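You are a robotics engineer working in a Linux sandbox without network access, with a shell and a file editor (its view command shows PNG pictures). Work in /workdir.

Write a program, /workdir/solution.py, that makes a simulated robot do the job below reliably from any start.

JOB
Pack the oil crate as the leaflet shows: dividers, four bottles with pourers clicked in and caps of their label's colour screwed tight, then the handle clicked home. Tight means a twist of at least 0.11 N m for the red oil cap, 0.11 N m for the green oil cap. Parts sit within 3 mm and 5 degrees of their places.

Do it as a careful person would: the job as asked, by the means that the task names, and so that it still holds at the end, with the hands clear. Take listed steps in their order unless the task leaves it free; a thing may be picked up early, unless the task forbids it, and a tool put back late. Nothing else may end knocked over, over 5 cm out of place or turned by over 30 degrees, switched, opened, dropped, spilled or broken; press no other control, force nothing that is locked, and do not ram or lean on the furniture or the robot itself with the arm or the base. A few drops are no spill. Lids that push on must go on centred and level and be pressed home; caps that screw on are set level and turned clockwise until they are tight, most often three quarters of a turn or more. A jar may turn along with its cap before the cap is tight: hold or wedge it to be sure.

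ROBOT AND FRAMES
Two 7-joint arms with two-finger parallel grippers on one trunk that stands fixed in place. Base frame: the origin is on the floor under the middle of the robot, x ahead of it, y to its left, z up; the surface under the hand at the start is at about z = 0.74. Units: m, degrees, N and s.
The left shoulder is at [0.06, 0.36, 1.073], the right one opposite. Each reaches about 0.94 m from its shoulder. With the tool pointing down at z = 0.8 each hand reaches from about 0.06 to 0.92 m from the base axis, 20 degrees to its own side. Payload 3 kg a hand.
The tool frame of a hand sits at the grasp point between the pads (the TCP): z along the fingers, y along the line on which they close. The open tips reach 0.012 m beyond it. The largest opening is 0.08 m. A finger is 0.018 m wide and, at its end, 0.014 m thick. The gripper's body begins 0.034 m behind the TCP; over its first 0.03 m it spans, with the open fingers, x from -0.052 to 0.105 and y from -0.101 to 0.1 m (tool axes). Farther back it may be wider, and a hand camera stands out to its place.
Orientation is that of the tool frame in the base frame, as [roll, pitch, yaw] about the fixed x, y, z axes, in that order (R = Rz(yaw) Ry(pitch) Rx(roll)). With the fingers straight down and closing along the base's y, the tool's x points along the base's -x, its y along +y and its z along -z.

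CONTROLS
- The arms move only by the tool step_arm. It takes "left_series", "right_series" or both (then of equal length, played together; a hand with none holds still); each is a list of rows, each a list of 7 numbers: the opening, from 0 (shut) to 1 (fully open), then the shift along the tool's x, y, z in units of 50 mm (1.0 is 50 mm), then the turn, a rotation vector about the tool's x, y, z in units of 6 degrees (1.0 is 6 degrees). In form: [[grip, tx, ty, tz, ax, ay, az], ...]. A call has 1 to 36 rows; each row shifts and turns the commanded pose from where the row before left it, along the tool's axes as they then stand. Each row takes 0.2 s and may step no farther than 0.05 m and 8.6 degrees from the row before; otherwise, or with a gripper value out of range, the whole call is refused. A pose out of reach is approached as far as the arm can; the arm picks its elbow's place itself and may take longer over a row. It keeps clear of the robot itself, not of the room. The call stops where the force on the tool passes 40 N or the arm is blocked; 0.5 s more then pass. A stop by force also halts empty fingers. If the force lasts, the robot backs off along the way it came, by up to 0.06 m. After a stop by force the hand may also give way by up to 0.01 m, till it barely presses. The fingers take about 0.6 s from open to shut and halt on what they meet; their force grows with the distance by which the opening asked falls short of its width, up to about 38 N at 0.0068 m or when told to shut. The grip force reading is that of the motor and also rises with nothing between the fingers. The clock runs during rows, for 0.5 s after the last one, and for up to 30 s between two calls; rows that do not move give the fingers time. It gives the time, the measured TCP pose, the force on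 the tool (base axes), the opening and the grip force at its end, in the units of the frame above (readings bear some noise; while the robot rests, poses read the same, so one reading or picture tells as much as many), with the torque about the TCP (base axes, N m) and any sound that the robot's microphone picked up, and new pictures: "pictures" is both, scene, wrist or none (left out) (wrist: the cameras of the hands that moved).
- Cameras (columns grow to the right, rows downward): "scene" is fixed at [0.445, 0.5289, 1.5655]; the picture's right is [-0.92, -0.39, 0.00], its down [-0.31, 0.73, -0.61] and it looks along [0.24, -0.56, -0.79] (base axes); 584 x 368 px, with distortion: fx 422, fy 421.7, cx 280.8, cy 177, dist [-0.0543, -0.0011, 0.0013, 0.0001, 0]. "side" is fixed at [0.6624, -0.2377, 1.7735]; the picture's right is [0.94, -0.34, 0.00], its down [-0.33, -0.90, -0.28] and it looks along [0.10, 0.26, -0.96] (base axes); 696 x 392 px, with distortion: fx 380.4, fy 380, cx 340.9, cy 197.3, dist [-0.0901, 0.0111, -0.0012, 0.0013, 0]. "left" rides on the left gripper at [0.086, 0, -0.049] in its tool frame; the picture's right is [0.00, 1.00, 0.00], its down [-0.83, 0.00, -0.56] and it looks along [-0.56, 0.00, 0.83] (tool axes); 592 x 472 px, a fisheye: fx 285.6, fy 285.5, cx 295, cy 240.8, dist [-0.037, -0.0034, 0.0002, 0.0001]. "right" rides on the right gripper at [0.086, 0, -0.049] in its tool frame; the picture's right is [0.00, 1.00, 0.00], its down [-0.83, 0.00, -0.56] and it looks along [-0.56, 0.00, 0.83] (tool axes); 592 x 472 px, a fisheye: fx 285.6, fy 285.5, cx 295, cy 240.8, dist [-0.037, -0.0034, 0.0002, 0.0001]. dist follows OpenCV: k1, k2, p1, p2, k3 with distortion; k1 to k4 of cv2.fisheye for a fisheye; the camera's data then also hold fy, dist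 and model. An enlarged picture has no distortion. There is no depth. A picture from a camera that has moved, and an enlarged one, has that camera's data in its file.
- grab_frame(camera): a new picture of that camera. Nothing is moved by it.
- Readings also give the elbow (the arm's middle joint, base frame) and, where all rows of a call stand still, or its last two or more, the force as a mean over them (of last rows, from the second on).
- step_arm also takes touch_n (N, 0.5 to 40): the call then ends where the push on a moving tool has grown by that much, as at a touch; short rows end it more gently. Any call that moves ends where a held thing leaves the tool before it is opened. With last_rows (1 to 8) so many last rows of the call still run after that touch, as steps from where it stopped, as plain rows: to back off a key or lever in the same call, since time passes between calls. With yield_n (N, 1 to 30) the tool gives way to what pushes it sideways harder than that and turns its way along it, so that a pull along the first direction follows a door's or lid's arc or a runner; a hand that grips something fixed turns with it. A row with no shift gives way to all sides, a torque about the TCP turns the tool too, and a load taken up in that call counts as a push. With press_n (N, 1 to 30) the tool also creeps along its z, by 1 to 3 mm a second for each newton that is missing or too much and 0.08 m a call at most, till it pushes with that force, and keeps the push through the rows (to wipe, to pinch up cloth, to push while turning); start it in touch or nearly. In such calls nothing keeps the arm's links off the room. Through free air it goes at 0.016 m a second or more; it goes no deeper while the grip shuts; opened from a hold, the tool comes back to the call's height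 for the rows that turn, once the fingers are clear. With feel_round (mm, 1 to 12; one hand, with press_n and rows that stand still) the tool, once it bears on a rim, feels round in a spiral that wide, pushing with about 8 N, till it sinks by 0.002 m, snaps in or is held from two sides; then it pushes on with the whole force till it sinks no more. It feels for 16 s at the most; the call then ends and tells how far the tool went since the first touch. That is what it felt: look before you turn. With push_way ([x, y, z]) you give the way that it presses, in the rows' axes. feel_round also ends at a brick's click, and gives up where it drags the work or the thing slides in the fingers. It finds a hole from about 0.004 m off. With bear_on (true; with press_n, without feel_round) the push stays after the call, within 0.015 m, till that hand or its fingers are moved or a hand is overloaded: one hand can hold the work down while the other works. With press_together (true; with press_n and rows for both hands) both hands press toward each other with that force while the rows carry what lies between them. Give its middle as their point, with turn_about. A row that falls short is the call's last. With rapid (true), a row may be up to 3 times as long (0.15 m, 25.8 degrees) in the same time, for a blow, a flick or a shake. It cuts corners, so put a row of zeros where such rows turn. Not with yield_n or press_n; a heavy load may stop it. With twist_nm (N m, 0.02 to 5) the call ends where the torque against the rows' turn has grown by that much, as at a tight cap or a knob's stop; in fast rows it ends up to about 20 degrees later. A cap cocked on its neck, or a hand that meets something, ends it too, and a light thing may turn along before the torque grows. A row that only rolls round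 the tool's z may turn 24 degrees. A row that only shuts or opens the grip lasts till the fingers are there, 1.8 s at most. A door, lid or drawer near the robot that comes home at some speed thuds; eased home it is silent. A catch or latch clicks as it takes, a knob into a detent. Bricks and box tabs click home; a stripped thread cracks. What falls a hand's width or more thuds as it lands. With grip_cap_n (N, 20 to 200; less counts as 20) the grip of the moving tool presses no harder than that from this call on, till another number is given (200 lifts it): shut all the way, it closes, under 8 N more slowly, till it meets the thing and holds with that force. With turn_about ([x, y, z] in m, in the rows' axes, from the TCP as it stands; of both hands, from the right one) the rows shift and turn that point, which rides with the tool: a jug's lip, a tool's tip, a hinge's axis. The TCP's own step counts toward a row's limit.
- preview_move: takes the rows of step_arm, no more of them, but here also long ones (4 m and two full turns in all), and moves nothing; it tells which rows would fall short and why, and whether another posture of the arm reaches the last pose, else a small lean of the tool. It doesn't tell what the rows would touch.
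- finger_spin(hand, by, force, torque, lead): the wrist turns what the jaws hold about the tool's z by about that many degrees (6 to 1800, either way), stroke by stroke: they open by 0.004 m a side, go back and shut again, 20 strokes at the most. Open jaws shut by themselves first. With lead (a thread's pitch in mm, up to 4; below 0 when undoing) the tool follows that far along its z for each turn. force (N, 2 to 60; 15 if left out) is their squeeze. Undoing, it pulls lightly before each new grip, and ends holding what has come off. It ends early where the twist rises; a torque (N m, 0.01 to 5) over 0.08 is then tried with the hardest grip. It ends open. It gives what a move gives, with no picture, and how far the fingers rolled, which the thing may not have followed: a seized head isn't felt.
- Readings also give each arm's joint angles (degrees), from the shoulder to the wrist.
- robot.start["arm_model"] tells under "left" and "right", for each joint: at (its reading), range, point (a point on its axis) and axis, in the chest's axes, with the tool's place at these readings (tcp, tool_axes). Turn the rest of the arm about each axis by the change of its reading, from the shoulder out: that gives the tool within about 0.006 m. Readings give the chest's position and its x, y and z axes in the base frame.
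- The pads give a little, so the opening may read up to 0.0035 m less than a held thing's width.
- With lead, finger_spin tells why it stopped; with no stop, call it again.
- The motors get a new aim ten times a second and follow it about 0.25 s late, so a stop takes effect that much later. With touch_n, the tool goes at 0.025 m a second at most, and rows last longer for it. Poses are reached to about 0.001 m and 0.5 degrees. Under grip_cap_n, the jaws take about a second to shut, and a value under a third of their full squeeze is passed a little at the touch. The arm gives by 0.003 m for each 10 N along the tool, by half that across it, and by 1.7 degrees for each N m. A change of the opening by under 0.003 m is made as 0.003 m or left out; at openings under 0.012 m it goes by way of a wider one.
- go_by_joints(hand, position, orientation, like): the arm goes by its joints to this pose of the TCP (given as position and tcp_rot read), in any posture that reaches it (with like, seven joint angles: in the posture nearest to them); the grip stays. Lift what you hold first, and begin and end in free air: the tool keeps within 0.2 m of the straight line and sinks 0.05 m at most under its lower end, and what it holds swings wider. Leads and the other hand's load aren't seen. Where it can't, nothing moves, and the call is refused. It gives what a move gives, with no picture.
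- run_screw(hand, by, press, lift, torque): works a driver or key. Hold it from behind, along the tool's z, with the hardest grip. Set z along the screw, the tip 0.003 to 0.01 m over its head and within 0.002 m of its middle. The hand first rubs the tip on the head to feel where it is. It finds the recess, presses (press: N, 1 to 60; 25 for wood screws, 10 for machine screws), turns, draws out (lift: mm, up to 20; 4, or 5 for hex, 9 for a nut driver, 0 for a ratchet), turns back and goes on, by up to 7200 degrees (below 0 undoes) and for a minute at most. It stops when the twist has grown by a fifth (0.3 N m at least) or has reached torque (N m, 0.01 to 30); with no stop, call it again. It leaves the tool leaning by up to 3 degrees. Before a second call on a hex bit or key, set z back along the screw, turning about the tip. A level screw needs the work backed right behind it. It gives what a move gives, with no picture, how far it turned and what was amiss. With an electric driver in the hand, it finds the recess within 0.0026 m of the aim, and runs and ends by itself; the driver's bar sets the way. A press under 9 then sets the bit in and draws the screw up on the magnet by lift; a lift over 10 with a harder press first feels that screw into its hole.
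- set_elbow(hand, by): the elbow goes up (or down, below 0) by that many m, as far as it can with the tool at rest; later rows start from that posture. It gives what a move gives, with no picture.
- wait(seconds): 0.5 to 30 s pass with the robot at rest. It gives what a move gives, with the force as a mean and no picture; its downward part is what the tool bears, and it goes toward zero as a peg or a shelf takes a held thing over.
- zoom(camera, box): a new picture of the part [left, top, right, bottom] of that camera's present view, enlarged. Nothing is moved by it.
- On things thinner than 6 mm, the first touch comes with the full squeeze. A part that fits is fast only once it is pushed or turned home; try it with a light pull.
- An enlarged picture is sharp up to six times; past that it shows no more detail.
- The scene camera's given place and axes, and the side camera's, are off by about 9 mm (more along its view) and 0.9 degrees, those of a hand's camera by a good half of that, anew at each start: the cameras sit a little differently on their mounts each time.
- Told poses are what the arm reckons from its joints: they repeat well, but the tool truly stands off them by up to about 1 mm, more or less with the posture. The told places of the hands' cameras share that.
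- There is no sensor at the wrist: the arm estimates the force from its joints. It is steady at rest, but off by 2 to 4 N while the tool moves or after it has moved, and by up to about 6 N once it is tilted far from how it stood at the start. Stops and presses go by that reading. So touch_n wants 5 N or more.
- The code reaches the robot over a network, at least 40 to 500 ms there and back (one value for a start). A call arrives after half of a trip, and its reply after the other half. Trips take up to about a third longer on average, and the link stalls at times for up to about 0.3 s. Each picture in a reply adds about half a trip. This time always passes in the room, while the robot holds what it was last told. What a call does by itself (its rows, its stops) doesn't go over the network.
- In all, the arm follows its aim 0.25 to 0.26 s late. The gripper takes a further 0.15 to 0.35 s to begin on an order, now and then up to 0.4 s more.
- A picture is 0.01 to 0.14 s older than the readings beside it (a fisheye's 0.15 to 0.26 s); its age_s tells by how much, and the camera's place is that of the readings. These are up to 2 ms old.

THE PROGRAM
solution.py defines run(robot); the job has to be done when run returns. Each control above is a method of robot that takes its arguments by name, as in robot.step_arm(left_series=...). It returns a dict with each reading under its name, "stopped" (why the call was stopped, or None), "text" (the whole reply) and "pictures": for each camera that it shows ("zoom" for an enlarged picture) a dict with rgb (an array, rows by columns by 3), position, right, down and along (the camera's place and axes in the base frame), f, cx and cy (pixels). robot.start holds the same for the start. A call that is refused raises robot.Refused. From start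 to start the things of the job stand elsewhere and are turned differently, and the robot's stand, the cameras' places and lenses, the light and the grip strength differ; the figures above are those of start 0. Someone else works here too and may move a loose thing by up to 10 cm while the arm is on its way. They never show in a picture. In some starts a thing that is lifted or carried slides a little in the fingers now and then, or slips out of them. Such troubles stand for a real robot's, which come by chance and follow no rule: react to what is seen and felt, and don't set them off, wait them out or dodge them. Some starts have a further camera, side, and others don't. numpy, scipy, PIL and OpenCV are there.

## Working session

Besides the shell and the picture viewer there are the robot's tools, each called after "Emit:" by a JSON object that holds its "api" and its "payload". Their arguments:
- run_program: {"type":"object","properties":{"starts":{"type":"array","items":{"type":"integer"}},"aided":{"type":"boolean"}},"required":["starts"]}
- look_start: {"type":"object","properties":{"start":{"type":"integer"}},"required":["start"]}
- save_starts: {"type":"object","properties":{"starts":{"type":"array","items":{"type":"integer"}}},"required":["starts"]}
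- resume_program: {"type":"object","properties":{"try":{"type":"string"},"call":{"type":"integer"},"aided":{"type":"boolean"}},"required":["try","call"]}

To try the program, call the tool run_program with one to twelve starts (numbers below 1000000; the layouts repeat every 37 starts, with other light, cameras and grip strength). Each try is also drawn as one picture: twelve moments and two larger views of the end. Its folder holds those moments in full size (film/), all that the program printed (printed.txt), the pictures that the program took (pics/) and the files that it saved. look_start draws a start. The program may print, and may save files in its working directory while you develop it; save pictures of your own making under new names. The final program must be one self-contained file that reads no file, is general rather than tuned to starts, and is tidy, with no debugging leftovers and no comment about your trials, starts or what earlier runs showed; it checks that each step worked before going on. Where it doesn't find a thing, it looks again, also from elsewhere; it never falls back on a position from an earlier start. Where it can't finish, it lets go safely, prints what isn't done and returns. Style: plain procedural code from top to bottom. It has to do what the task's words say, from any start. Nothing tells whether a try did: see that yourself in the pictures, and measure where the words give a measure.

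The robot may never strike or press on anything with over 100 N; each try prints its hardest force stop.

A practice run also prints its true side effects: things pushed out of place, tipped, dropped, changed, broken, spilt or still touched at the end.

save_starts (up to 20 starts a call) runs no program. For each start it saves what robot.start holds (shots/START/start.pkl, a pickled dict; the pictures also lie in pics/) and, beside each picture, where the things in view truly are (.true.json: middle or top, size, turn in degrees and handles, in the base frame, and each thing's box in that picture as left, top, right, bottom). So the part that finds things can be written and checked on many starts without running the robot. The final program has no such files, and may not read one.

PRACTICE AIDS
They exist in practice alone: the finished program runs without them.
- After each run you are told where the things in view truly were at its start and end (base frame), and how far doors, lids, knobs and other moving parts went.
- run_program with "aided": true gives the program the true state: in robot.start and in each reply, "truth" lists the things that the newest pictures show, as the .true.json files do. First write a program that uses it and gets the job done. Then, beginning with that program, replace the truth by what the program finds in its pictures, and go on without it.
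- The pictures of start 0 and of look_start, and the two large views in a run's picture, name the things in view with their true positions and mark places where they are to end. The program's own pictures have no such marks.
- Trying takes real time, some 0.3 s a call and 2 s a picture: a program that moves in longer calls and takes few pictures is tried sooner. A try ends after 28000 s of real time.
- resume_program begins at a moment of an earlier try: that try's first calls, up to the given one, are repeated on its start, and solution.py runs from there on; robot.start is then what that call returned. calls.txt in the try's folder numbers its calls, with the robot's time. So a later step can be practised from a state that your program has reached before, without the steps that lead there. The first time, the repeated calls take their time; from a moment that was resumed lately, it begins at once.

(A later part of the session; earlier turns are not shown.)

Emit:
{"api": "run_program", "payload": {"starts": [208,209,210,211,212,213,214,215,216,217,218,219], "aided": true}}

```text
start 208: the program ran to its end; ended at 1101 s after 448 calls; force stops 0; side effects: none; picture: runs/075_start208/film.png
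truly, at the start (base frame, m): oil gift crate middle [0.763, -0.025, 0.773], turned -143.0 degrees; slotted divider middle [0.845, 0.235, 0.773], turned -90.0 degrees; slotted divider middle [0.89, 0.235, 0.773], turned -90.0 degrees; sesame oil bottle middle [0.787, 0.324, 0.809], turned -121.0 degrees; sesame oil bottle middle [0.788, -0.314, 0.809], turned 168.0 degrees; perilla oil bottle middle [0.791, 0.211, 0.809], turned 105.0 degrees; perilla oil bottle middle [0.786, -0.189, 0.809], turned -122.0 degrees; oil pourer middle [0.609, 0.097, 0.751], turned -157.0 degrees; red oil cap middle [0.687, 0.157, 0.76], turned 108.0 degrees; oil pourer middle [0.702, -0.335, 0.756], turned -91.0 degrees; red oil cap middle [0.667, -0.172, 0.76], turned -28.0 degrees; oil pourer middle [0.606, 0.16, 0.751], turned 170.0 degrees; green oil cap middle [0.695, 0.339, 0.76], turned -89.0 degrees; oil pourer middle [0.719, -0.246, 0.756], turned 127.0 degrees; green oil cap middle [0.645, -0.322, 0.76], turned -134.0 degrees; crate handle middle [0.88, -0.275, 0.825], turned -90.0 degrees
truly, at the end (base frame, m): oil gift crate middle [0.669, -0.044, 0.773], turned -157.0 degrees; slotted divider middle [0.668, -0.045, 0.776], turned -157.0 degrees; slotted divider middle [0.668, -0.045, 0.776], turned -67.0 degrees; sesame oil bottle middle [0.634, -0.03, 0.812], turned -158.0 degrees; sesame oil bottle middle [0.682, -0.01, 0.812], turned -155.0 degrees; perilla oil bottle middle [0.703, -0.059, 0.812], turned 23.0 degrees; perilla oil bottle middle [0.655, -0.08, 0.812], turned -157.0 degrees; red oil cap middle [0.634, -0.03, 0.879], turned 82.0 degrees; red oil cap middle [0.682, -0.01, 0.879], turned -33.0 degrees; green oil cap middle [0.703, -0.059, 0.879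], turned -110.0 degrees; green oil cap middle [0.655, -0.08, 0.879], turned -151.0 degrees; crate handle middle [0.669, -0.044, 0.856], turned -157.0 degrees
Trouble: the pourer isn't where it was.
The crate is packed.
VERDICT 15 []

start 209: the program ran to its end; ended at 1316 s after 461 calls; force stops 0; side effects: none; picture: runs/075_start209/film.png
truly, at the start (base frame, m): oil gift crate middle [0.657, -0.026, 0.773], turned 123.0 degrees; slotted divider middle [0.795, 0.235, 0.773], turned -90.0 degrees; slotted divider middle [0.84, 0.235, 0.773], turned -90.0 degrees; sesame oil bottle middle [0.719, 0.322, 0.809], turned 83.0 degrees; sesame oil bottle middle [0.72, -0.325, 0.809], turned -90.0 degrees; perilla oil bottle middle [0.72, 0.185, 0.809], turned -90.0 degrees; perilla oil bottle middle [0.754, -0.187, 0.809], turned -165.0 degrees; oil pourer middle [0.665, 0.348, 0.756], turned 152.0 degrees; red oil cap middle [0.625, 0.129, 0.76], turned 95.0 degrees; oil pourer middle [0.67, -0.329, 0.756], turned 82.0 degrees; red oil cap middle [0.62, -0.19, 0.76], turned -90.0 degrees; oil pourer middle [0.552, 0.146, 0.751], turned 37.0 degrees; green oil cap middle [0.553, 0.283, 0.755], turned -133.0 degrees; oil pourer middle [0.667, -0.23, 0.756], turned -53.0 degrees; green oil cap middle [0.719, -0.372, 0.76], turned -29.0 degrees; crate handle middle [0.83, -0.275, 0.825], turned -90.0 degrees
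truly, at the end (base frame, m): oil gift crate middle [0.666, -0.032, 0.773], turned 127.0 degrees; slotted divider middle [0.666, -0.032, 0.776], turned -53.0 degrees; slotted divider middle [0.666, -0.032, 0.776], turned -143.0 degrees; sesame oil bottle middle [0.628, -0.027, 0.812], turned 127.0 degrees; sesame oil bottle middle [0.66, -0.069, 0.812], turned -53.0 degrees; perilla oil bottle middle [0.672, 0.005, 0.812], turned -53.0 degrees; perilla oil bottle middle [0.703, -0.038, 0.812], turned -50.0 degrees; red oil cap middle [0.66, -0.069, 0.879], turned 87.0 degrees; red oil cap middle [0.628, -0.027, 0.879], turned -105.0 degrees; green oil cap middle [0.672, 0.005, 0.879], turned -141.0 degrees; green oil cap middle [0.703, -0.038, 0.879], turned -4.0 degrees; crate handle middle [0.666, -0.032, 0.856], turned -53.0 degrees
Trouble: the red bottle slipped out of the left hand.
Trouble: the red bottle slipped out of the right hand.
Trouble: the fingers didn't close well on the red bottle.
The crate is packed.
VERDICT 15 []

start 210: the program ran to its end; ended at 1113 s after 419 calls; force stops 0; side effects: none; picture: runs/075_start210/film.png
truly, at the start (base frame, m): oil gift crate middle [0.732, -0.048, 0.773], turned -155.0 degrees; slotted divider middle [0.745, 0.185, 0.773], turned -90.0 degrees; slotted divider middle [0.79, 0.185, 0.773], turned -90.0 degrees; sesame oil bottle middle [0.681, 0.257, 0.809], turned 145.0 degrees; sesame oil bottle middle [0.673, -0.375, 0.809], turned 83.0 degrees; perilla oil bottle middle [0.687, 0.166, 0.809], turned 41.0 degrees; perilla oil bottle middle [0.674, -0.262, 0.809], turned 121.0 degrees; oil pourer middle [0.523, 0.017, 0.75], turned -125.0 degrees; red oil cap middle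 [0.556, 0.159, 0.76], turned -125.0 degrees; oil pourer middle [0.574, -0.337, 0.756], turned -141.0 degrees; red oil cap middle [0.594, -0.26, 0.76], turned 103.0 degrees; oil pourer middle [0.503, 0.112, 0.751], turned 40.0 degrees; green oil cap middle [0.637, 0.332, 0.755], turned -126.0 degrees; oil pourer middle [0.572, -0.103, 0.751], turned 57.0 degrees; green oil cap middle [0.525, -0.356, 0.76], turned 153.0 degrees; crate handle middle [0.764, -0.367, 0.825], turned -98.0 degrees
truly, at the end (base frame, m): oil gift crate middle [0.674, -0.03, 0.773], turned -150.0 degrees; slotted divider middle [0.674, -0.03, 0.776], turned -150.0 degrees; slotted divider middle [0.675, -0.03, 0.776], turned -60.0 degrees; sesame oil bottle middle [0.684, 0.006, 0.812], turned -149.0 degrees; sesame oil bottle middle [0.638, -0.02, 0.812], turned -150.0 degrees; perilla oil bottle middle [0.664, -0.065, 0.812], turned 30.0 degrees; perilla oil bottle middle [0.711, -0.041, 0.812], turned -150.0 degrees; red oil cap middle [0.684, 0.006, 0.879], turned -48.0 degrees; red oil cap middle [0.638, -0.02, 0.879], turned 103.0 degrees; green oil cap middle [0.664, -0.065, 0.879], turned -139.0 degrees; green oil cap middle [0.711, -0.041, 0.879], turned 139.0 degrees; crate handle middle [0.674, -0.03, 0.856], turned -150.0 degrees; handle tray middle [0.66, -0.352, 0.752], turned -98.0 degrees
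The crate is packed.
VERDICT 17 []

start 211: the program ran to its end; ended at 1044 s after 388 calls; force stops 0; side effects: none; picture: runs/075_start211/film.png
truly, at the start (base frame, m): oil gift crate middle [0.699, -0.125, 0.773], turned -44.0 degrees; slotted divider middle [0.803, 0.136, 0.773], turned -90.0 degrees; slotted divider middle [0.848, 0.136, 0.773], turned -90.0 degrees; sesame oil bottle middle [0.728, 0.186, 0.809], turned -90.0 degrees; sesame oil bottle middle [0.712, -0.439, 0.809], turned -92.0 degrees; perilla oil bottle middle [0.73, 0.071, 0.809], turned 10.0 degrees; perilla oil bottle middle [0.737, -0.31, 0.809], turned -154.0 degrees; oil pourer middle [0.619, 0.151, 0.756], turned -75.0 degrees; red oil cap middle [0.6, 0.054, 0.76], turned 159.0 degrees; oil pourer middle [0.695, -0.381, 0.756], turned 159.0 degrees; red oil cap middle [0.617, -0.301, 0.76], turned -92.0 degrees; oil pourer middle [0.551, 0.14, 0.751], turned -72.0 degrees; green oil cap middle [0.625, 0.238, 0.76], turned 146.0 degrees; oil pourer middle [0.644, -0.359, 0.756], turned -92.0 degrees; green oil cap middle [0.594, -0.453, 0.76], turned -113.0 degrees; crate handle middle [0.823, -0.393, 0.825], turned -92.0 degrees
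truly, at the end (base frame, m): oil gift crate middle [0.636, -0.094, 0.773], turned -43.0 degrees; slotted divider middle [0.636, -0.095, 0.776], turned -43.0 degrees; slotted divider middle [0.636, -0.095, 0.776], turned -133.0 degrees; sesame oil bottle middle [0.597, -0.095, 0.812], turned -43.0 degrees; sesame oil bottle middle [0.638, -0.132, 0.812], turned -43.0 degrees; perilla oil bottle middle [0.673, -0.094, 0.812], turned -43.0 degrees; perilla oil bottle middle [0.635, -0.057, 0.812], turned -42.0 degrees; red oil cap middle [0.597, -0.095, 0.879], turned -169.0 degrees; red oil cap middle [0.638, -0.132, 0.879], turned -76.0 degrees; green oil cap middle [0.635, -0.057, 0.879], turned 133.0 degrees; green oil cap middle [0.673, -0.094, 0.879], turned -22.0 degrees; crate handle middle [0.636, -0.094, 0.856], turned -43.0 degrees; handle tray middle [0.718, -0.389, 0.752], turned -92.0 degrees
The crate is packed.
VERDICT 16 []

start 212: the program ran to its end; ended at 1043 s after 398 calls; force stops 0; side effects: none; picture: runs/075_start212/film.png
truly, at the start (base frame, m): oil gift crate middle [0.666, -0.093, 0.773], turned -179.0 degrees; slotted divider middle [0.695, 0.185, 0.773], turned -90.0 degrees; slotted divider middle [0.74, 0.185, 0.773], turned -90.0 degrees; sesame oil bottle middle [0.644, 0.264, 0.809], turned -151.0 degrees; sesame oil bottle middle [0.632, -0.385, 0.809], turned 72.0 degrees; perilla oil bottle middle [0.641, 0.095, 0.809], turned -132.0 degrees; perilla oil bottle middle [0.617, -0.259, 0.809], turned -124.0 degrees; oil pourer middle [0.637, 0.348, 0.75], turned -1.0 degrees; red oil cap middle [0.498, 0.149, 0.76], turned -138.0 degrees; oil pourer middle [0.51, -0.353, 0.756], turned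 -3.0 degrees; red oil cap middle [0.514, -0.1, 0.755], turned -106.0 degrees; oil pourer middle [0.547, 0.095, 0.756], turned -116.0 degrees; green oil cap middle [0.576, 0.244, 0.76], turned 175.0 degrees; oil pourer middle [0.553, -0.286, 0.756], turned 115.0 degrees; green oil cap middle [0.49, -0.443, 0.76], turned 115.0 degrees; crate handle middle [0.725, -0.358, 0.825], turned -95.0 degrees
truly, at the end (base frame, m): oil gift crate middle [0.655, -0.073, 0.773], turned -178.0 degrees; sesame oil bottle middle [0.627, -0.047, 0.812], turned -178.0 degrees; sesame oil bottle middle [0.681, -0.046, 0.812], turned -178.0 degrees; perilla oil bottle middle [0.629, -0.099, 0.812], turned -178.0 degrees; perilla oil bottle middle [0.683, -0.098, 0.812], turned -178.0 degrees; red oil cap middle [0.681, -0.046, 0.879], turned 180.0 degrees; red oil cap middle [0.627, -0.047, 0.879], turned -148.0 degrees; green oil cap middle [0.629, -0.099, 0.879], turned 179.0 degrees; green oil cap middle [0.683, -0.098, 0.879], turned 164.0 degrees; crate handle middle [0.655, -0.073, 0.856], turned -178.0 degrees; handle tray middle [0.621, -0.348, 0.752], turned -95.0 degrees
The crate is packed.
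VERDICT 15 []

start 213: the program ran to its end; ended at 1265 s after 441 calls; force stops 0; side effects: none; picture: runs/075_start213/film.png
truly, at the start (base frame, m): oil gift crate middle [0.783, -0.089, 0.773], turned 87.0 degrees; slotted divider middle [0.845, 0.185, 0.773], turned -90.0 degrees; slotted divider middle [0.89, 0.185, 0.773], turned -90.0 degrees; sesame oil bottle middle [0.766, 0.218, 0.809], turned -9.0 degrees; sesame oil bottle middle [0.8, -0.379, 0.809], turned -171.0 degrees; perilla oil bottle middle [0.766, 0.09, 0.809], turned -85.0 degrees; perilla oil bottle middle [0.744, -0.261, 0.809], turned -12.0 degrees; oil pourer middle [0.639, 0.25, 0.756], turned -68.0 degrees; red oil cap middle [0.693, 0.076, 0.76], turned 97.0 degrees; oil pourer middle [0.685, -0.269, 0.756], turned -170.0 degrees; red oil cap middle [0.672, -0.113, 0.755], turned -169.0 degrees; oil pourer middle [0.701, 0.143, 0.756], turned -6.0 degrees; green oil cap middle [0.698, 0.263, 0.76], turned -69.0 degrees; oil pourer middle [0.668, -0.175, 0.751], turned 154.0 degrees; green oil cap middle [0.701, -0.436, 0.76], turned -3.0 degrees; crate handle middle [0.882, -0.355, 0.825], turned -92.0 degrees
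truly, at the end (base frame, m): oil gift crate middle [0.674, -0.035, 0.773], turned 78.0 degrees; slotted divider middle [0.675, -0.035, 0.776], turned -102.0 degrees; slotted divider middle [0.675, -0.035, 0.776], turned -12.0 degrees; sesame oil bottle middle [0.654, -0.004, 0.812], turned -103.0 degrees; sesame oil bottle middle [0.644, -0.055, 0.812], turned -102.0 degrees; perilla oil bottle middle [0.695, -0.068, 0.812], turned -102.0 degrees; perilla oil bottle middle [0.706, -0.015, 0.812], turned 78.0 degrees; red oil cap middle [0.644, -0.055, 0.879], turned 146.0 degrees; red oil cap middle [0.654, -0.004, 0.879], turned -89.0 degrees; green oil cap middle [0.706, -0.015, 0.879], turned -49.0 degrees; green oil cap middle [0.695, -0.068, 0.879], turned 31.0 degrees; crate handle middle [0.674, -0.035, 0.856], turned -102.0 degrees
The crate is packed.
VERDICT 15 []

start 214: the program ran to its end; ended at 1141 s after 471 calls; force stops 0; side effects: none; picture: runs/075_start214/film.png
truly, at the start (base frame, m): oil gift crate middle [0.793, -0.095, 0.773], turned -92.0 degrees; slotted divider middle [0.845, 0.135, 0.773], turned -90.0 degrees; slotted divider middle [0.89, 0.135, 0.773], turned -90.0 degrees; sesame oil bottle middle [0.754, 0.172, 0.809], turned -12.0 degrees; sesame oil bottle middle [0.794, -0.42, 0.809], turned -79.0 degrees; perilla oil bottle middle [0.757, 0.057, 0.809], turned 39.0 degrees; perilla oil bottle middle [0.799, -0.306, 0.809], turned -179.0 degrees; oil pourer middle [0.791, 0.282, 0.751], turned 132.0 degrees; red oil cap middle [0.603, 0.075, 0.755], turned 65.0 degrees; oil pourer middle [0.695, -0.416, 0.756], turned -78.0 degrees; red oil cap middle [0.66, -0.183, 0.755], turned 41.0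 degrees; oil pourer middle [0.637, 0.139, 0.756], turned 99.0 degrees; green oil cap middle [0.604, 0.272, 0.755], turned -124.0 degrees; oil pourer middle [0.668, -0.32, 0.756], turned -171.0 degrees; green oil cap middle [0.64, -0.375, 0.76], turned 166.0 degrees; crate handle middle [0.87, -0.359, 0.825], turned -91.0 degrees
truly, at the end (base frame, m): oil gift crate middle [0.653, -0.076, 0.773], turned -92.0 degrees; slotted divider middle [0.653, -0.077, 0.776], turned -93.0 degrees; slotted divider middle [0.653, -0.077, 0.776], turned -2.0 degrees; sesame oil bottle middle [0.625, -0.101, 0.812], turned -93.0 degrees; sesame oil bottle middle [0.629, -0.048, 0.812], turned -93.0 degrees; perilla oil bottle middle [0.681, -0.052, 0.812], turned 87.0 degrees; perilla oil bottle middle [0.679, -0.104, 0.812], turned -92.0 degrees; red oil cap middle [0.625, -0.101, 0.879], turned 19.0 degrees; red oil cap middle [0.629, -0.048, 0.879], turned 7.0 degrees; green oil cap middle [0.681, -0.052, 0.879], turned -125.0 degrees; green oil cap middle [0.679, -0.104, 0.879], turned -152.0 degrees; crate handle middle [0.653, -0.076, 0.856], turned -92.0 degrees
The crate is packed.
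VERDICT 15 []

start 215: the program ran to its end; ended at 1039 s after 416 calls; force stops 0; side effects: none; picture: runs/075_start215/film.png
truly, at the start (base frame, m): oil gift crate middle [0.749, -0.041, 0.773], turned 123.0 degrees; slotted divider middle [0.849, 0.213, 0.773], turned -91.0 degrees; slotted divider middle [0.894, 0.212, 0.773], turned -91.0 degrees; sesame oil bottle middle [0.757, 0.309, 0.809], turned 20.0 degrees; sesame oil bottle middle [0.77, -0.325, 0.809], turned -90.0 degrees; perilla oil bottle middle [0.742, 0.221, 0.809], turned 10.0 degrees; perilla oil bottle middle [0.783, -0.241, 0.809], turned 27.0 degrees; oil pourer middle [0.606, 0.092, 0.751], turned 119.0 degrees; red oil cap middle [0.699, 0.148, 0.76], turned 18.0 degrees; oil pourer middle [0.677, -0.301, 0.756], turned -155.0 degrees; red oil cap middle [0.67, -0.19, 0.76], turned -90.0 degrees; oil pourer middle [0.673, 0.215, 0.756], turned -126.0 degrees; green oil cap middle [0.665, 0.283, 0.76], turned -48.0 degrees; oil pourer middle [0.666, -0.249, 0.756], turned 42.0 degrees; green oil cap middle [0.598, -0.384, 0.755], turned 177.0 degrees; crate handle middle [0.88, -0.275, 0.825], turned -90.0 degrees
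truly, at the end (base frame, m): oil gift crate middle [0.676, -0.039, 0.773], turned 121.0 degrees; slotted divider middle [0.676, -0.04, 0.776], turned -59.0 degrees; slotted divider middle [0.676, -0.039, 0.776], turned -149.0 degrees; sesame oil bottle middle [0.64, -0.031, 0.812], turned -59.0 degrees; sesame oil bottle middle [0.666, -0.076, 0.812], turned -59.0 degrees; perilla oil bottle middle [0.713, -0.049, 0.812], turned -59.0 degrees; perilla oil bottle middle [0.685, -0.003, 0.812], turned 121.0 degrees; red oil cap middle [0.666, -0.076, 0.879], turned 12.0 degrees; red oil cap middle [0.64, -0.031, 0.879], turned -89.0 degrees; green oil cap middle [0.713, -0.049, 0.879], turned -47.0 degrees; green oil cap middle [0.685, -0.003, 0.879], turned -122.0 degrees; crate handle middle [0.676, -0.039, 0.856], turned -59.0 degrees
The crate is packed.
VERDICT 16 []

start 216: the program ran to its end; ended at 1156 s after 439 calls; force stops 0; side effects: none; picture: runs/075_start216/film.png
truly, at the start (base frame, m): oil gift crate middle [0.804, -0.139, 0.773], turned -129.0 degrees; slotted divider middle [0.845, 0.135, 0.773], turned -90.0 degrees; slotted divider middle [0.89, 0.135, 0.773], turned -90.0 degrees; sesame oil bottle middle [0.81, 0.23, 0.809], turned -95.0 degrees; sesame oil bottle middle [0.77, -0.433, 0.809], turned 97.0 degrees; perilla oil bottle middle [0.79, 0.042, 0.809], turned -132.0 degrees; perilla oil bottle middle [0.759, -0.356, 0.809], turned -95.0 degrees; oil pourer middle [0.717, 0.2, 0.756], turned 49.0 degrees; red oil cap middle [0.641, 0.139, 0.76], turned -6.0 degrees; oil pourer middle [0.683, -0.428, 0.756], turned -95.0 degrees; red oil cap middle [0.668, -0.229, 0.755], turned 148.0 degrees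; oil pourer middle [0.678, 0.055, 0.756], turned -37.0 degrees; green oil cap middle [0.648, 0.244, 0.76], turned 71.0 degrees; oil pourer middle [0.665, -0.361, 0.756], turned 141.0 degrees; green oil cap middle [0.703, -0.504, 0.76], turned 122.0 degrees; crate handle middle [0.865, -0.415, 0.825], turned -95.0 degrees
truly, at the end (base frame, m): oil gift crate middle [0.653, -0.08, 0.773], turned -100.0 degrees; slotted divider middle [0.653, -0.08, 0.776], turned -100.0 degrees; sesame oil bottle middle [0.631, -0.049, 0.812], turned -99.0 degrees; sesame oil bottle middle [0.622, -0.101, 0.812], turned -100.0 degrees; perilla oil bottle middle [0.675, -0.11, 0.812], turned -99.0 degrees; perilla oil bottle middle [0.685, -0.059, 0.812], turned -100.0 degrees; red oil cap middle [0.622, -0.101, 0.879], turned 30.0 degrees; red oil cap middle [0.631, -0.049, 0.879], turned 125.0 degrees; green oil cap middle [0.685, -0.059, 0.879], turned -18.0 degrees; green oil cap middle [0.675, -0.11, 0.879], turned 159.0 degrees; crate handle middle [0.653, -0.08, 0.856], turned -100.0 degrees
Trouble: the pourer isn't where it was.
The crate is packed.
VERDICT 15 []

start 217: the program ran to its end; ended at 1062 s after 372 calls; force stops 0; side effects: none; picture: runs/075_start217/film.png
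truly, at the start (base frame, m): oil gift crate middle [0.687, 0.012, 0.773], turned 173.0 degrees; slotted divider middle [0.695, 0.285, 0.773], turned -90.0 degrees; slotted divider middle [0.74, 0.285, 0.773], turned -90.0 degrees; sesame oil bottle middle [0.638, 0.33, 0.809], turned 178.0 degrees; sesame oil bottle middle [0.519, -0.031, 0.804], turned 43.0 degrees; perilla oil bottle middle [0.62, 0.235, 0.809], turned -90.0 degrees; perilla oil bottle middle [0.662, -0.168, 0.809], turned -13.0 degrees; oil pourer middle [0.588, 0.431, 0.751], turned -16.0 degrees; red oil cap middle [0.493, 0.285, 0.76], turned -149.0 degrees; oil pourer middle [0.523, -0.253, 0.756], turned -171.0 degrees; red oil cap middle [0.52, -0.14, 0.76], turned -90.0 degrees; oil pourer middle [0.565, 0.209, 0.756], turned 105.0 degrees; green oil cap middle [0.52, 0.37, 0.76], turned -90.0 degrees; oil pourer middle [0.563, -0.248, 0.756], turned -16.0 degrees; green oil cap middle [0.535, -0.329, 0.76], turned 136.0 degrees; crate handle middle [0.73, -0.225, 0.825], turned -90.0 degrees
truly, at the end (base frame, m): oil gift crate middle [0.692, 0.01, 0.773], turned 173.0 degrees; sesame oil bottle middle [0.715, -0.02, 0.812], turned 172.0 degrees; sesame oil bottle middle [0.662, -0.014, 0.812], turned -6.0 degrees; perilla oil bottle middle [0.669, 0.04, 0.812], turned 173.0 degrees; perilla oil bottle middle [0.721, 0.033, 0.812], turned -6.0 degrees; red oil cap middle [0.715, -0.02, 0.879], turned -113.0 degrees; red oil cap middle [0.662, -0.014, 0.879], turned -65.0 degrees; green oil cap middle [0.669, 0.04, 0.879], turned -87.0 degrees; green oil cap middle [0.721, 0.033, 0.879], turned 85.0 degrees; crate handle middle [0.692, 0.01, 0.856], turned 173.0 degrees; divider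 tray middle [0.625, 0.285, 0.748], turned -90.0 degrees; handle tray middle [0.625, -0.225, 0.752], turned -90.0 degrees
The crate is packed.
VERDICT 18 []

start 218: the program ran to its end; ended at 957 s after 381 calls; force stops 0; side effects: none; picture: runs/075_start218/film.png
truly, at the start (base frame, m): oil gift crate middle [0.637, -0.005, 0.773], turned 89.0 degrees; slotted divider middle [0.698, 0.291, 0.773], turned -92.0 degrees; slotted divider middle [0.743, 0.289, 0.773], turned -92.0 degrees; sesame oil bottle middle [0.646, 0.344, 0.809], turned 145.0 degrees; sesame oil bottle middle [0.62, -0.275, 0.809], turned -90.0 degrees; perilla oil bottle middle [0.619, 0.206, 0.809], turned 157.0 degrees; perilla oil bottle middle [0.596, -0.164, 0.809], turned 35.0 degrees; oil pourer middle [0.49, 0.138, 0.751], turned -166.0 degrees; red oil cap middle [0.504, 0.198, 0.76], turned 159.0 degrees; oil pourer middle [0.565, -0.281, 0.756], turned -60.0 degrees; red oil cap middle [0.52, -0.14, 0.76], turned -90.0 degrees; oil pourer middle [0.498, 0.257, 0.756], turned -165.0 degrees; green oil cap middle [0.548, 0.403, 0.76], turned -105.0 degrees; oil pourer middle [0.538, -0.189, 0.756], turned 6.0 degrees; green oil cap middle [0.498, -0.372, 0.755], turned 146.0 degrees; crate handle middle [0.73, -0.225, 0.825], turned -90.0 degrees
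truly, at the end (base frame, m): oil gift crate middle [0.638, -0.013, 0.773], turned 92.0 degrees; slotted divider middle [0.638, -0.013, 0.776], turned -88.0 degrees; slotted divider middle [0.638, -0.013, 0.776], turned 2.0 degrees; sesame oil bottle middle [0.613, -0.04, 0.812], turned 92.0 degrees; sesame oil bottle middle [0.61, 0.013, 0.812], turned -86.0 degrees; perilla oil bottle middle [0.666, -0.038, 0.812], turned 93.0 degrees; perilla oil bottle middle [0.665, 0.014, 0.812], turned 92.0 degrees; red oil cap middle [0.61, 0.013, 0.879], turned 163.0 degrees; red oil cap middle [0.613, -0.04, 0.879], turned -119.0 degrees; green oil cap middle [0.665, 0.014, 0.879], turned -146.0 degrees; green oil cap middle [0.665, -0.038, 0.879], turned 170.0 degrees; crate handle middle [0.638, -0.013, 0.856], turned -88.0 degrees; divider tray middle [0.628, 0.294, 0.748], turned -92.0 degrees; handle tray middle [0.625, -0.225, 0.752], turned -90.0 degrees
The crate is packed.
VERDICT 17 []

start 219: the program ran to its end; ended at 971 s after 376 calls; force stops 0; side effects: none; picture: runs/075_start219/film.png
truly, at the start (base frame, m): oil gift crate middle [0.772, -0.06, 0.773], turned 128.0 degrees; slotted divider middle [0.797, 0.202, 0.773], turned -89.0 degrees; slotted divider middle [0.842, 0.203, 0.773], turned -89.0 degrees; sesame oil bottle middle [0.724, 0.277, 0.809], turned -133.0 degrees; sesame oil bottle middle [0.705, -0.366, 0.809], turned 152.0 degrees; perilla oil bottle middle [0.69, 0.158, 0.809], turned -83.0 degrees; perilla oil bottle middle [0.747, -0.272, 0.809], turned 29.0 degrees; oil pourer middle [0.664, 0.306, 0.756], turned -105.0 degrees; red oil cap middle [0.628, 0.127, 0.76], turned 126.0 degrees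; oil pourer middle [0.627, -0.308, 0.756], turned -33.0 degrees; red oil cap middle [0.623, -0.146, 0.755], turned -62.0 degrees; oil pourer middle [0.553, 0.116, 0.751], turned 64.0 degrees; green oil cap middle [0.605, 0.261, 0.76], turned -6.0 degrees; oil pourer middle [0.672, -0.289, 0.756], turned 0.0 degrees; green oil cap middle [0.553, -0.386, 0.755], turned 89.0 degrees; crate handle middle [0.83, -0.325, 0.825], turned -90.0 degrees
truly, at the end (base frame, m): oil gift crate middle [0.678, -0.035, 0.773], turned 130.0 degrees; slotted divider middle [0.679, -0.035, 0.776], turned -50.0 degrees; slotted divider middle [0.678, -0.035, 0.776], turned -140.0 degrees; sesame oil bottle middle [0.674, -0.073, 0.812], turned 130.0 degrees; sesame oil bottle middle [0.642, -0.032, 0.812], turned 130.0 degrees; perilla oil bottle middle [0.682, 0.002, 0.812], turned -50.0 degrees; perilla oil bottle middle [0.716, -0.038, 0.812], turned 132.0 degrees; red oil cap middle [0.674, -0.073, 0.879], turned 76.0 degrees; red oil cap middle [0.642, -0.032, 0.879], turned -67.0 degrees; green oil cap middle [0.682, 0.002, 0.879], turned -12.0 degrees; green oil cap middle [0.716, -0.038, 0.879], turned 85.0 degrees; crate handle middle [0.678, -0.035, 0.856], turned -50.0 degrees
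The crate is packed.
VERDICT 16 []
```

```bash
cd /workdir && python tools/sm.py 075 700
```

```text
075_start208 1100s: 39 TRUTH pourer None off by [ 18. -51. -1.] tilt 0 | 41 TROUBLE the pourer isn't where it was | 50 Jr | 69 Jr | 393 EASE red cap False h 12.6 wiggles [] | 431 grip handle True q 0.41 n 312 wide 0.56 change [-0.6 0.2 6.5] [-0.3 -0. -0. ] err [ 0.9 0.2 -0. ] yaw 0.1 tilt 0.4/1 | VERDICT 15 [] out0
075_start209 1315s: 73 TROUBLE the red bottle slipped out of the left hand | 81 STOCK missing [] [('red bottle', [0.647, 0.261, 0.774], 90)] | 83 Jr | 85 INSPECT red bottle [0.647, 0.262, 0.774] q 0.74 err [-0.1 -0.5 1. ] yaw 0.4 tilt 90.2/90 | 91 TROUBLE the red bottle slipped out of the right hand | 99 STOCK missing [] [('red bottle', [0.647, 0.261, 0.774], 90)] | 102 INSPECT red bottle [0.647, 0.261, 0.774] q 0.74 err [-0. -0.5 1. ] yaw 0.1 tilt 90.0/90 | 151 PASS red bottle by left w 56.6 | 154 grip red bottle True q 0.49 n 218 wide 0.56 change [-1. -0. 1.2] [1.1 4.7 0.1] err [-0. -1.1 0.4] yaw 1.8 tilt 49.5 | 155 grip red bottle True q 0.54 n 220 wide 0.74 change [2. 0.3 9.1] [-1.8 8.7 0. ] err [ 0.3 -6.1 
075_start210 1111s: 7 STOCK missing [] [('pourer', [0.522, 0.018, 0.751], 112)] | 10 INSPECT pourer [0.522, 0.017, 0.751] q 0.67 err [-0.7 0.3 0.7] yaw 0.0 tilt 112.0/112 | 23 INSPECT pourer [0.521, 0.001, 0.751] q 0.66 err [0.2 0.1 0.4] yaw 0.0 tilt 64.0/63 | 37 INSPECT pourer [0.518, 0.005, 0.752] q 0.75 err [0.3 0.1 0.5] yaw 0.0 tilt 0.0/0 | 154 grip red bottle True q 0.75 n 364 change [-0.1 -0.1 3.8] [-0.1 -0.3 -4.4] err [ 0. -0.8 0.2] yaw -0.1 tilt 0.1/0 | VERDICT 17 [] out0
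075_start211 1042s: VERDICT 16 [] out0
075_start212 1042s: 7 STOCK missing [] [('pourer', [0.637, 0.348, 0.751], 112)] | 9 Jr | 11 INSPECT pourer [0.637, 0.348, 0.751] q 0.76 err [ 0. -0.3 0.7] yaw 0.0 tilt 112.0/112 | 24 INSPECT pourer [0.547, 0.387, 0.751] q 0.78 err [-0.2 -0.5 0.4] yaw 0.0 tilt 64.0/63 | 38 INSPECT pourer [0.535, 0.385, 0.752] q 0.86 err [ 0.5 -0.5 0.5] yaw 0.0 tilt 0.0/0 | 119 Jl | 150 EASE red bottle True h 0.9 wiggles ['0.9246>4.2'] | VERDICT 15 [] out0
075_start213 1262s: 9 Jr | 311 EASE green cap False h 11.7 wiggles [] | 383 HOME red cap False [-0.1 0.4 10.3] ([0.674, -0.036], 76.0) | VERDICT 15 [] out0
075_start214 1140s: 39 TRUTH pourer None off by [71. 64. -1.] tilt 0 | 91 TRUTH pourer None off by [76. 63. -1.] tilt 0 | 98 Jr | 411 EASE red cap False h 14.1 wiggles [] | 420 HOME red cap False [-0.7 0.4 10.1] ([0.65, -0.075], -94.0) | VERDICT 15 [] out0
075_start215 1039s: 38 Jr | 54 Jr | 78 EASE divider True h 0.1 wiggles ['0.8515>2.4'] | VERDICT 16 [] out0
075_start216 1154s: 9 Jr | 161 TRUTH pourer None off by [28. 54. -1.] tilt 0 | 162 TROUBLE the pourer isn't where it was | VERDICT 15 [] out0
075_start217 1060s: VERDICT 18 [] out0
075_start218 957s: 7 STOCK missing [] [('pourer', [0.537, -0.189, 0.757], 180)] | 10 INSPECT pourer [0.538, -0.189, 0.757] q 0.75 err [ 0.4 -0.2 0.5] yaw 0.0 tilt 0.0/0 | 12 Jr | 321 HOME green cap False [ 0.7 -2. 11.2] ([0.642, -0.006], 87.0 | VERDICT 17 [] out0
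075_start219 970s: 328 HOME red cap False [-1.1 -0. 10.2] ([0.677, -0.035], 131.0) | VERDICT 16 [] out0
```

```bash
cd /workdir && awk '$1>=60 && $1<=185' runs/075_start209/log.txt | grep -v 'locate crate' | cut -c1-200; for s in 213 214 218 219; do echo == $s; grep -B12 -A14 'HOME .* cap False' runs/075_start$s/log.txt | grep -v 'locate crate' | cut -c1-210 | grep -E 'TAKE|EASE|HOME|grip|press_n|finger'; done
```

```text
62 154s     l  {'touch_n': 6} [0.6658, 0.0115, 0.8697] [-179.6, 0.2, 124.5] F [-0.8, -1.4, -0.2] w 0.0262 ['stopped in row 15 (left hand): TOUCH']
62 154s   EASE green bottle True h 1.6 J l [19.0, 40.5, 13.0, 90.6, -10.4, 50.0, -19.8] wiggles []
66 158s   locate green bottle True q 0.64 n 266 moved [-0.1 -0.4  1.2] err [-0.6  0.6  0.9] yaw -0.4 tilt 0.0/0
66 158s   HOME green bottle True [-0.1 -0.4  0. ] ([0.658, -0.026], 123.0)
66 158s STATE stage 2 cpu 40
66 158s TAKE left red bottle [0.719, 0.322, 0.866] yaw -83 lean 0 -> seat [0.65, -0.063, 0.869] yaw -42 lean 0 cost 0.1
67 162s   locate red bottle True q 0.83 n 144 moved [-0.2 -0.2  0.2] err [0.2 0.  0.2] yaw -0.9 tilt 0.0/0
70 166s     l  {'touch_n': 8} [0.7188, 0.3221, 0.8659] [179.9, -0.3, 97.0] F [-0.8, -0.6, -0.1] w 0.042 []
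71 168s   width 0.0254 J l [-8.2, 34.5, 12.8, 101.6, -10.6, 45.0, -73.1]
73 171s     l  {} [0.7187, 0.3222, 1.0042] [179.9, -0.3, 97.0] F [-0.6, -0.6, 0.8] w 0.0 ['stopped in row 4 (left hand): the held thing left the tool']
73 171s TROUBLE the red bottle slipped out of the left hand
81 194s STOCK missing [] [('red bottle', [0.647, 0.261, 0.774], 90)]
83 231s     r go_by_joints {'hand': 'right', 'position': [0.45, -0.45, 1.08], 'orientation': [180, 0, 180], 'like': [0, -25, 0, 144, 0, 62, 0]} [0.4506, -0.4501, 1.0803] [179.8, 0.1, -179.8] F [0.0, 1
85 239s INSPECT red bottle [0.647, 0.262, 0.774] q 0.74 err [-0.1 -0.5  1. ] yaw 0.4 tilt 90.2/90
85 239s STATE stage 2 cpu 81
85 239s TAKE right red bottle [0.721, -0.324, 0.866] yaw 46 lean 0 -> seat [0.65, -0.063, 0.869] yaw 78 lean 0 cost 0.0
87 264s   locate red bottle True q 0.81 n 176 moved [-0.4  0.1  0.3] err [0.5 1.  0.4] yaw 0.8 tilt 0.0/0
89 267s     r  {'touch_n': 8} [0.7202, -0.3243, 0.8657] [179.9, 0.0, -134.2] F [-0.8, 2.0, 1.0] w 0.042 []
90 269s   width 0.0259 J r [3.7, 34.0, -0.6, 101.4, 0.2, 44.7, -42.7]
91 270s     r  {} [0.7199, -0.3246, 0.8908] [-179.9, -0.2, -134.2] F [-0.1, -0.1, 1.4] w 0.0 ['stopped in row 2 (right hand): the held thing left the tool']
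91 270s TROUBLE the red bottle slipped out of the right hand
99 295s STOCK missing [] [('red bottle', [0.647, 0.261, 0.774], 90)]
102 315s INSPECT red bottle [0.647, 0.261, 0.774] q 0.74 err [-0.  -0.5  1. ] yaw 0.1 tilt 90.0/90
102 315s STATE stage 2 cpu 108
102 315s TAKE right red bottle [0.721, -0.324, 0.866] yaw 46 lean 0 -> seat [0.65, -0.063, 0.869] yaw 78 lean 0 cost 0.0
104 343s   locate red bottle True q 0.78 n 176 moved [-0.4  0.5  0.3] err [0.4 1.2 0.4] yaw 0.6 tilt 0.0/0
107 347s     r  {'touch_n': 8} [0.7205, -0.324, 0.8658] [-179.9, 0.1, -133.4] F [-1.2, -1.4, 1.6] w 0.042 []
108 349s   width 0.0259 J r [-9.6, 35.1, 14.2, 101.0, -11.6, 45.6, -36.4]
112 356s   grip red bottle True q 0.71 n 352 change [ 0.6  0.  -1. ] [-0.4  0.1  0.3] err [-0.5  1.   1.6] yaw 0.3 tilt 0.6/0
117 362s     r  {'touch_n': 8} [0.6506, -0.0621, 0.9295] [-179.5, -0.5, -101.4] F [0.4, 0.5, -2.1] w 0.0259 []
120 368s     r  {'touch_n': 6} [0.6514, -0.0622, 0.8689] [-179.8, 0.0, -100.9] F [-0.4, -0.5, -2.7] w 0.0259 ['stopped in row 15 (right hand): TOUCH']
120 368s   EASE red bottle True h 1.3 J r [6.8, 36.2, 22.4, 100.8, -18.3, 46.4, -41.2] wiggles []
124 372s   locate red bottle True q 0.70 n 270 moved [0.8 0.  1.1] err [-0.4  0.8  1.6] yaw 0.7 tilt 0.0/0
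124 372s   HOME red bottle True [0.8 0.  0. ] ([0.658, -0.026], 123.0)
124 372s STATE stage 2 cpu 112
124 372s TAKE right green bottle [0.755, -0.186, 0.866] yaw -29 lean 0 -> seat [0.696, -0.032, 0.87] yaw 79 lean 0 cost 0.6
125 379s   locate green bottle True q 0.76 n 176 moved [ 0.2 -0.8  0.2] err [1.  0.7 0.2] yaw 0.6 tilt 0.0/0
128 383s     r  {'touch_n': 8} [0.7551, -0.1859, 0.8663] [-179.9, 0.1, 150.5] F [-2.1, -0.4, 2.4] w 0.0418 []
129 385s   width 0.0259 J r [12.9, 43.1, 1.5, 85.3, -1.4, 51.5, 44.3]
133 394s   grip green bottle True q 0.69 n 350 change [ 0.6  0.1 -1.2] [-0.5 -0.  -0.4] err [-0.5  0.6  1.8] yaw 0.8 tilt 0.1/0
137 400s     r  {'touch_n': 8} [0.696, -0.0318, 0.9298] [-179.2, 0.2, -101.6] F [0.1, -0.9, -2.8] w 0.0259 []
140 406s     r  {'touch_n': 6} [0.697, -0.0325, 0.8783] [-179.4, 0.3, -101.6] F [-3.0, 0.1, -4.1] w 0.0259 ['stopped in row 13 (right hand): TOUCH']
142 409s     r  {'touch_n': 6} [0.6966, -0.0321, 0.8693] [-179.4, -0.1, -102.1] F [-0.7, -1.5, -1.5] w 0.0259 ['stopped in row 4 (right hand): TOUCH']
142 409s   EASE green bottle True h 0.9 J r [13.5, 44.1, 17.4, 85.5, -15.9, 52.4, -41.9] wiggles []
146 414s   locate green bottle True q 0.63 n 264 moved [-0.1 -0.4  1.1] err [0.4 1.  1.7] yaw 0.1 tilt 0.0/0
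146 414s   HOME green bottle True [-0.1 -0.4  0. ] ([0.658, -0.026], 123.0)
146 414s STATE stage 2 cpu 115
146 414s TAKE right red bottle [0.646, 0.261, 0.774] yaw 219 lean 0 -> seat [0.621, -0.017, 0.87] yaw 78 lean 0 cost 4.7
148 428s   locate red bottle True q 0.72 n 94 moved [-0.2 -0.   0.2] err [-0.  -0.8  1.2] yaw 0.4 tilt 90.0/90
150 431s     l  {'touch_n': 8} [0.646, 0.2606, 0.7739] [179.9, 0.0, 39.5] F [-2.1, -1.3, 1.6] w 0.0739 []
151 433s PASS red bottle by left w 56.6
154 443s   grip red bottle True q 0.49 n 218 wide 0.56 change [-1.  -0.   1.2] [1.1 4.7 0.1] err [-0.  -1.1  0.4] yaw 1.8 tilt 49.5/45
155 448s   grip red bottle True q 0.54 n 220 wide 0.74 change [2.  0.3 9.1] [-1.8  8.7  0. ] err [ 0.3 -6.1 -7.5] yaw 8.7 tilt 58.2/45
157 455s     r  {'touch_n': 8} [0.6667, -0.0345, 1.0223] [-179.3, 58.3, -89.1] F [-0.3, -0.3, 0.1] w 0.0418 []
158 456s TROUBLE the fingers didn't close well on the red bottle
163 471s     l  {'touch_n': 8} [0.647, 0.2624, 0.7904] [-179.7, 13.4, 39.5] F [0.3, -0.3, -0.7] w 0.0566 []
167 479s     l  {'touch_n': 6} [0.6468, 0.2623, 0.7875] [-179.6, 12.9, 39.7] F [-0.2, -0.3, -1.5] w 0.0566 ['stopped in row 2 (left hand): TOUCH']
169 486s   EASE red bottle False h 3.2 J l [-0.3, 37.5, 8.1, 108.4, 6.3, 44.0, -138.9] wiggles ['0.7879>0.1', '0.7876>0.1']
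178 515s STOCK missing [] [('red bottle', [0.646, 0.262, 0.774], 90)]
180 526s     r go_by_joints {'hand': 'right', 'position': [0.45, -0.45, 1.08], 'orientation': [180, 0, 180], 'like': [0, -25, 0, 144, 0, 62, 0]} [0.45, -0.4498, 1.0801] [180.0, -0.1, -179.8] F [-0.2, 
182 534s INSPECT red bottle [0.647, 0.262, 0.774] q 0.73 err [-0.2  0.1  1. ] yaw 0.2 tilt 90.0/90
182 534s STATE stage 2 cpu 139
182 534s TAKE right red bottle [0.646, 0.261, 0.774] yaw 219 lean 0 -> seat [0.621, -0.018, 0.869] yaw 78 lean 0 cost 4.7
183 550s   locate red bottle True q 0.74 n 94 moved [-0.5 -0.1  0.3] err [-0.4 -0.3  1.3] yaw 0.5 tilt 90.0/90
185 553s     l  {'touch_n': 8} [0.6462, 0.2619, 0.774] [179.6, -0.1, 39.3] F [-0.3, -0.8, 1.3] w 0.0737 []
== 213
365 1036s TAKE left red cap [0.66, 0.073, 0.773] yaw -105 lean 7 -> seat [0.642, -0.057, 0.892] yaw -59 lean 7 cost 6.2
377 1065s   grip red cap True q 0.83 n 124 change [-0.1  0.1 -0.1] [0.3 0.5 0. ] err [ 0.2 -0.5  0.7] yaw 0.0 tilt 0.8/1
379 1070s   EASE red cap True h 10.1 J l [40.0, 36.8, -5.6, 92.8, 8.5, 43.8, -28.9] wiggles []
383 1075s   HOME red cap False [-0.1  0.4 10.3] ([0.674, -0.036], 76.0)
383 1075s TAKE left red cap [0.642, -0.057, 0.901] yaw -149 lean 0 -> seat [0.642, -0.057, 0.89] yaw -149 lean 0 cost 0.8
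389 1090s     l  {'press_n': 5} [0.6423, -0.0572, 0.9006] [179.8, 0.0, 2.9] F [-0.5, 0.0, 3.1] w 0.031 []
390 1154s     l finger_spin {'hand': 'left', 'by': 930, 'torque': 0.28, 'lead': 3} [0.6401, -0.0545, 0.894] [-179.9, -0.5, -26.9] F [-1.0, -3.4, 0.8] w 0.0483 T [0.31, -0.2, -0.07] ['fingers rolled: 930.0', 'st
394 1170s     l  {'press_n': 20, 'twist_nm': 0.28} [0.6425, -0.0579, 0.8932] [179.8, 0.2, 95.6] F [0.0, -1.2, 0.9] w 0.0312 T [0.21, 0.01, 0.2] ['stopped in row 22 (left hand): the torque grew by the amount ask
396 1174s     l  {'press_n': 20, 'twist_nm': 0.28} [0.6435, -0.0591, 0.8925] [179.6, 0.5, 86.5] F [-5.9, 2.0, 21.0] w 0.0312 T [0.23, -0.01, 0.09] []
401 1187s     l  {'press_n': 20, 'twist_nm': 0.28} [0.6423, -0.0589, 0.8915] [179.8, 0.1, 105.3] F [-1.4, -0.7, -0.4] w 0.031 T [0.02, -0.18, 0.09] ['stopped in row 19 (left hand): the torque grew by the amount
403 1191s     l  {'press_n': 20, 'twist_nm': 0.28} [0.6432, -0.0599, 0.8915] [179.7, 0.3, 96.8] F [-5.9, 3.2, 20.9] w 0.031 T [0.15, 0.32, 0.14] []
408 1201s     l  {'press_n': 20, 'twist_nm': 0.28} [0.642, -0.057, 0.8915] [179.9, 0.3, 144.6] F [-1.8, 0.7, 1.1] w 0.031 T [0.2, -0.14, -0.02] ['stopped in row 6 (left hand): the torque grew by the amount aske
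410 1205s     l  {'press_n': 20, 'twist_nm': 0.28} [0.6436, -0.057, 0.8917] [179.9, 0.7, 142.0] F [-0.7, -0.2, 0.9] w 0.031 T [0.19, 0.05, 0.01] ['stopped in row 6 (left hand): the torque grew by the amount ask
== 214
409 969s   grip red cap True q 0.61 n 128 wide 0.74 change [ 0.2  0.  -1.3] [0.2 2.3 0. ] err [-0.5 -0.8  1.1] yaw 0.0 tilt 2.1/0
411 975s   EASE red cap False h 14.1 J r [17.3, 25.8, 11.9, 112.5, -5.6, 33.4, -7.5] wiggles []
414 978s   grip red cap True q 0.74 n 126 change [0.2 0.1 0.2] [-0.2 -1.2  0. ] err [-0.3 -0.2  0.8] yaw 0.0 tilt 1.4/1
416 982s   EASE red cap True h 10.3 J r [17.4, 26.2, 11.8, 112.1, -5.8, 34.2, -7.4] wiggles []
420 986s   HOME red cap False [-0.7  0.4 10.1] ([0.65, -0.075], -94.0)
420 986s TAKE right red cap [0.625, -0.046, 0.901] yaw 40 lean 0 -> seat [0.626, -0.046, 0.891] yaw 40 lean 0 cost 0.9
427 996s     r  {'press_n': 5} [0.6261, -0.0459, 0.9003] [-179.8, 0.0, -168.3] F [-0.1, -0.5, 5.6] w 0.0312 []
428 1062s     r finger_spin {'hand': 'right', 'by': 930, 'torque': 0.28, 'lead': 3} [0.6264, -0.0489, 0.8951] [179.8, 0.1, 161.4] F [0.6, -0.4, -1.4] w 0.0484 T [0.18, 0.1, -0.09] ['fingers rolled: 930.0', 'str
432 1076s     r  {'press_n': 20, 'twist_nm': 0.28} [0.6296, -0.0451, 0.8939] [-179.4, 0.5, -130.3] F [0.0, 0.7, 0.3] w 0.0304 T [0.16, -0.2, -0.11] ['stopped in row 29 (right hand): the torque grew by the amoun
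434 1079s     r  {'press_n': 20, 'twist_nm': 0.28} [0.6316, -0.0444, 0.8933] [-179.5, 1.0, -139.5] F [-2.5, -1.2, 17.6] w 0.0304 T [0.0, 0.11, -0.03] []
439 1092s     r  {'press_n': 20, 'twist_nm': 0.28} [0.6287, -0.046, 0.8921] [-179.6, 0.4, -103.9] F [-2.5, -1.6, 1.4] w 0.0308 T [0.27, -0.08, -0.09] ['stopped in row 20 (right hand): the torque grew by the amo
441 1094s     r  {'press_n': 20, 'twist_nm': 0.28} [0.6293, -0.045, 0.8917] [-179.4, 0.7, -102.9] F [0.0, -1.3, 0.1] w 0.0308 T [0.09, -0.03, -0.08] ['stopped in row 6 (right hand): the torque grew by the amoun
446 1099s   HOME red cap True [0.3 0.2 0. ] ([0.653, -0.076], -92.0)
== 218
304 766s TAKE right green cap [0.497, -0.373, 0.767] yaw 90 lean 0 -> seat [0.667, -0.032, 0.891] yaw 130 lean 0 cost 0.8
315 787s   grip green cap True q 0.76 n 124 change [-0.2  0.  -0.1] [1.1 1.4 0. ] err [ 0.2 -0.5  0.9] yaw 0.0 tilt 1.9/1
317 792s   EASE green cap True h 10.2 J r [19.2, 36.7, 10.5, 91.4, -6.6, 54.0, -98.9] wiggles []
321 795s   HOME green cap False [ 0.7 -2.  11.2] ([0.642, -0.006], 87.0)
321 795s TAKE right green cap [0.668, -0.036, 0.902] yaw 40 lean 0 -> seat [0.667, -0.034, 0.891] yaw 40 lean 0 cost 1.0
330 808s     r  {'press_n': 5} [0.6669, -0.0348, 0.9016] [179.8, 0.0, -167.5] F [-1.2, -1.2, 4.2] w 0.0311 []
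331 873s     r finger_spin {'hand': 'right', 'by': 930, 'torque': 0.28, 'lead': 3} [0.6665, -0.038, 0.8949] [179.2, -0.3, 161.7] F [-0.8, 0.0, -1.2] w 0.0483 T [0.03, -0.06, 0.04] ['fingers rolled: 930.0', 'str
335 891s     r  {'press_n': 20, 'twist_nm': 0.28} [0.6687, -0.0353, 0.8939] [-179.7, 0.5, -155.8] F [-2.7, -5.1, 20.8] w 0.0304 T [-0.21, 0.07, 0.18] []
340 900s     r  {'press_n': 20, 'twist_nm': 0.28} [0.667, -0.0354, 0.8939] [179.7, -0.2, -68.8] F [-3.4, -1.8, 2.7] w 0.0306 T [-0.2, 0.2, -0.04] ['stopped in row 8 (right hand): the torque grew by the amount a
342 904s     r  {'press_n': 20, 'twist_nm': 0.28} [0.6681, -0.0348, 0.8933] [179.9, -0.6, -77.5] F [-6.1, -6.1, 21.3] w 0.0306 T [-0.18, 0.37, 0.02] []
347 911s     r  {'press_n': 20, 'twist_nm': 0.28} [0.6667, -0.0348, 0.8935] [-179.8, -0.4, -62.8] F [-1.7, -1.1, -1.1] w 0.0308 T [0.03, 0.01, 0.1] ['stopped in row 6 (right hand): the torque grew by the amount
349 914s     r  {'press_n': 20, 'twist_nm': 0.28} [0.6679, -0.035, 0.8933] [-179.8, -0.4, -65.2] F [1.0, -0.8, 0.0] w 0.0311 T [0.06, 0.24, -0.07] ['stopped in row 7 (right hand): the torque grew by the amount 
== 219
313 798s TAKE right red cap [0.623, -0.146, 0.768] yaw 90 lean 7 -> seat [0.64, -0.032, 0.892] yaw 85 lean 7 cost 5.6
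322 814s   grip red cap True q 0.79 n 130 change [ 0.2 -0.  -0.4] [-0.2  0.4 -0. ] err [0.  0.7 0.6] yaw 0.0 tilt 0.3/0
324 818s   EASE red cap True h 9.7 J r [6.1, 32.5, 24.7, 103.5, -10.4, 43.2, -50.9] wiggles []
328 822s   HOME red cap False [-1.1 -0.  10.2] ([0.677, -0.035], 131.0)
328 822s TAKE right red cap [0.639, -0.032, 0.901] yaw 85 lean 0 -> seat [0.64, -0.032, 0.89] yaw 85 lean 0 cost 0.8
334 831s     r  {'press_n': 5} [0.6391, -0.0322, 0.9003] [179.9, 0.1, -122.8] F [-1.5, -2.0, 5.7] w 0.0312 []
335 896s     r finger_spin {'hand': 'right', 'by': 930, 'torque': 0.28, 'lead': 3} [0.639, -0.0327, 0.893] [179.8, -0.7, -153.1] F [-0.8, 1.1, 1.2] w 0.0484 T [0.08, 0.08, 0.07] ['fingers rolled: 930.0', 'strok
339 910s     r  {'press_n': 20, 'twist_nm': 0.28} [0.6402, -0.0322, 0.8913] [-179.8, 0.4, -154.6] F [-1.3, -1.0, 17.6] w 0.0308 T [0.22, 0.23, 0.03] []
344 921s     r  {'press_n': 20, 'twist_nm': 0.28} [0.6403, -0.0314, 0.8915] [-179.8, -0.2, -84.4] F [-1.4, 0.2, 2.3] w 0.0304 T [-0.02, 0.22, 0.16] ['stopped in row 14 (right hand): the torque grew by the amoun
346 924s     r  {'press_n': 20, 'twist_nm': 0.28} [0.6407, -0.031, 0.8913] [-179.7, -0.3, -84.7] F [-0.2, -0.7, 1.8] w 0.0304 T [0.09, 0.09, 0.11] ['stopped in row 6 (right hand): the torque grew by the amount 
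351 929s   HOME red cap True [0.5 0.1 0. ] ([0.678, -0.035], 130.0)
```

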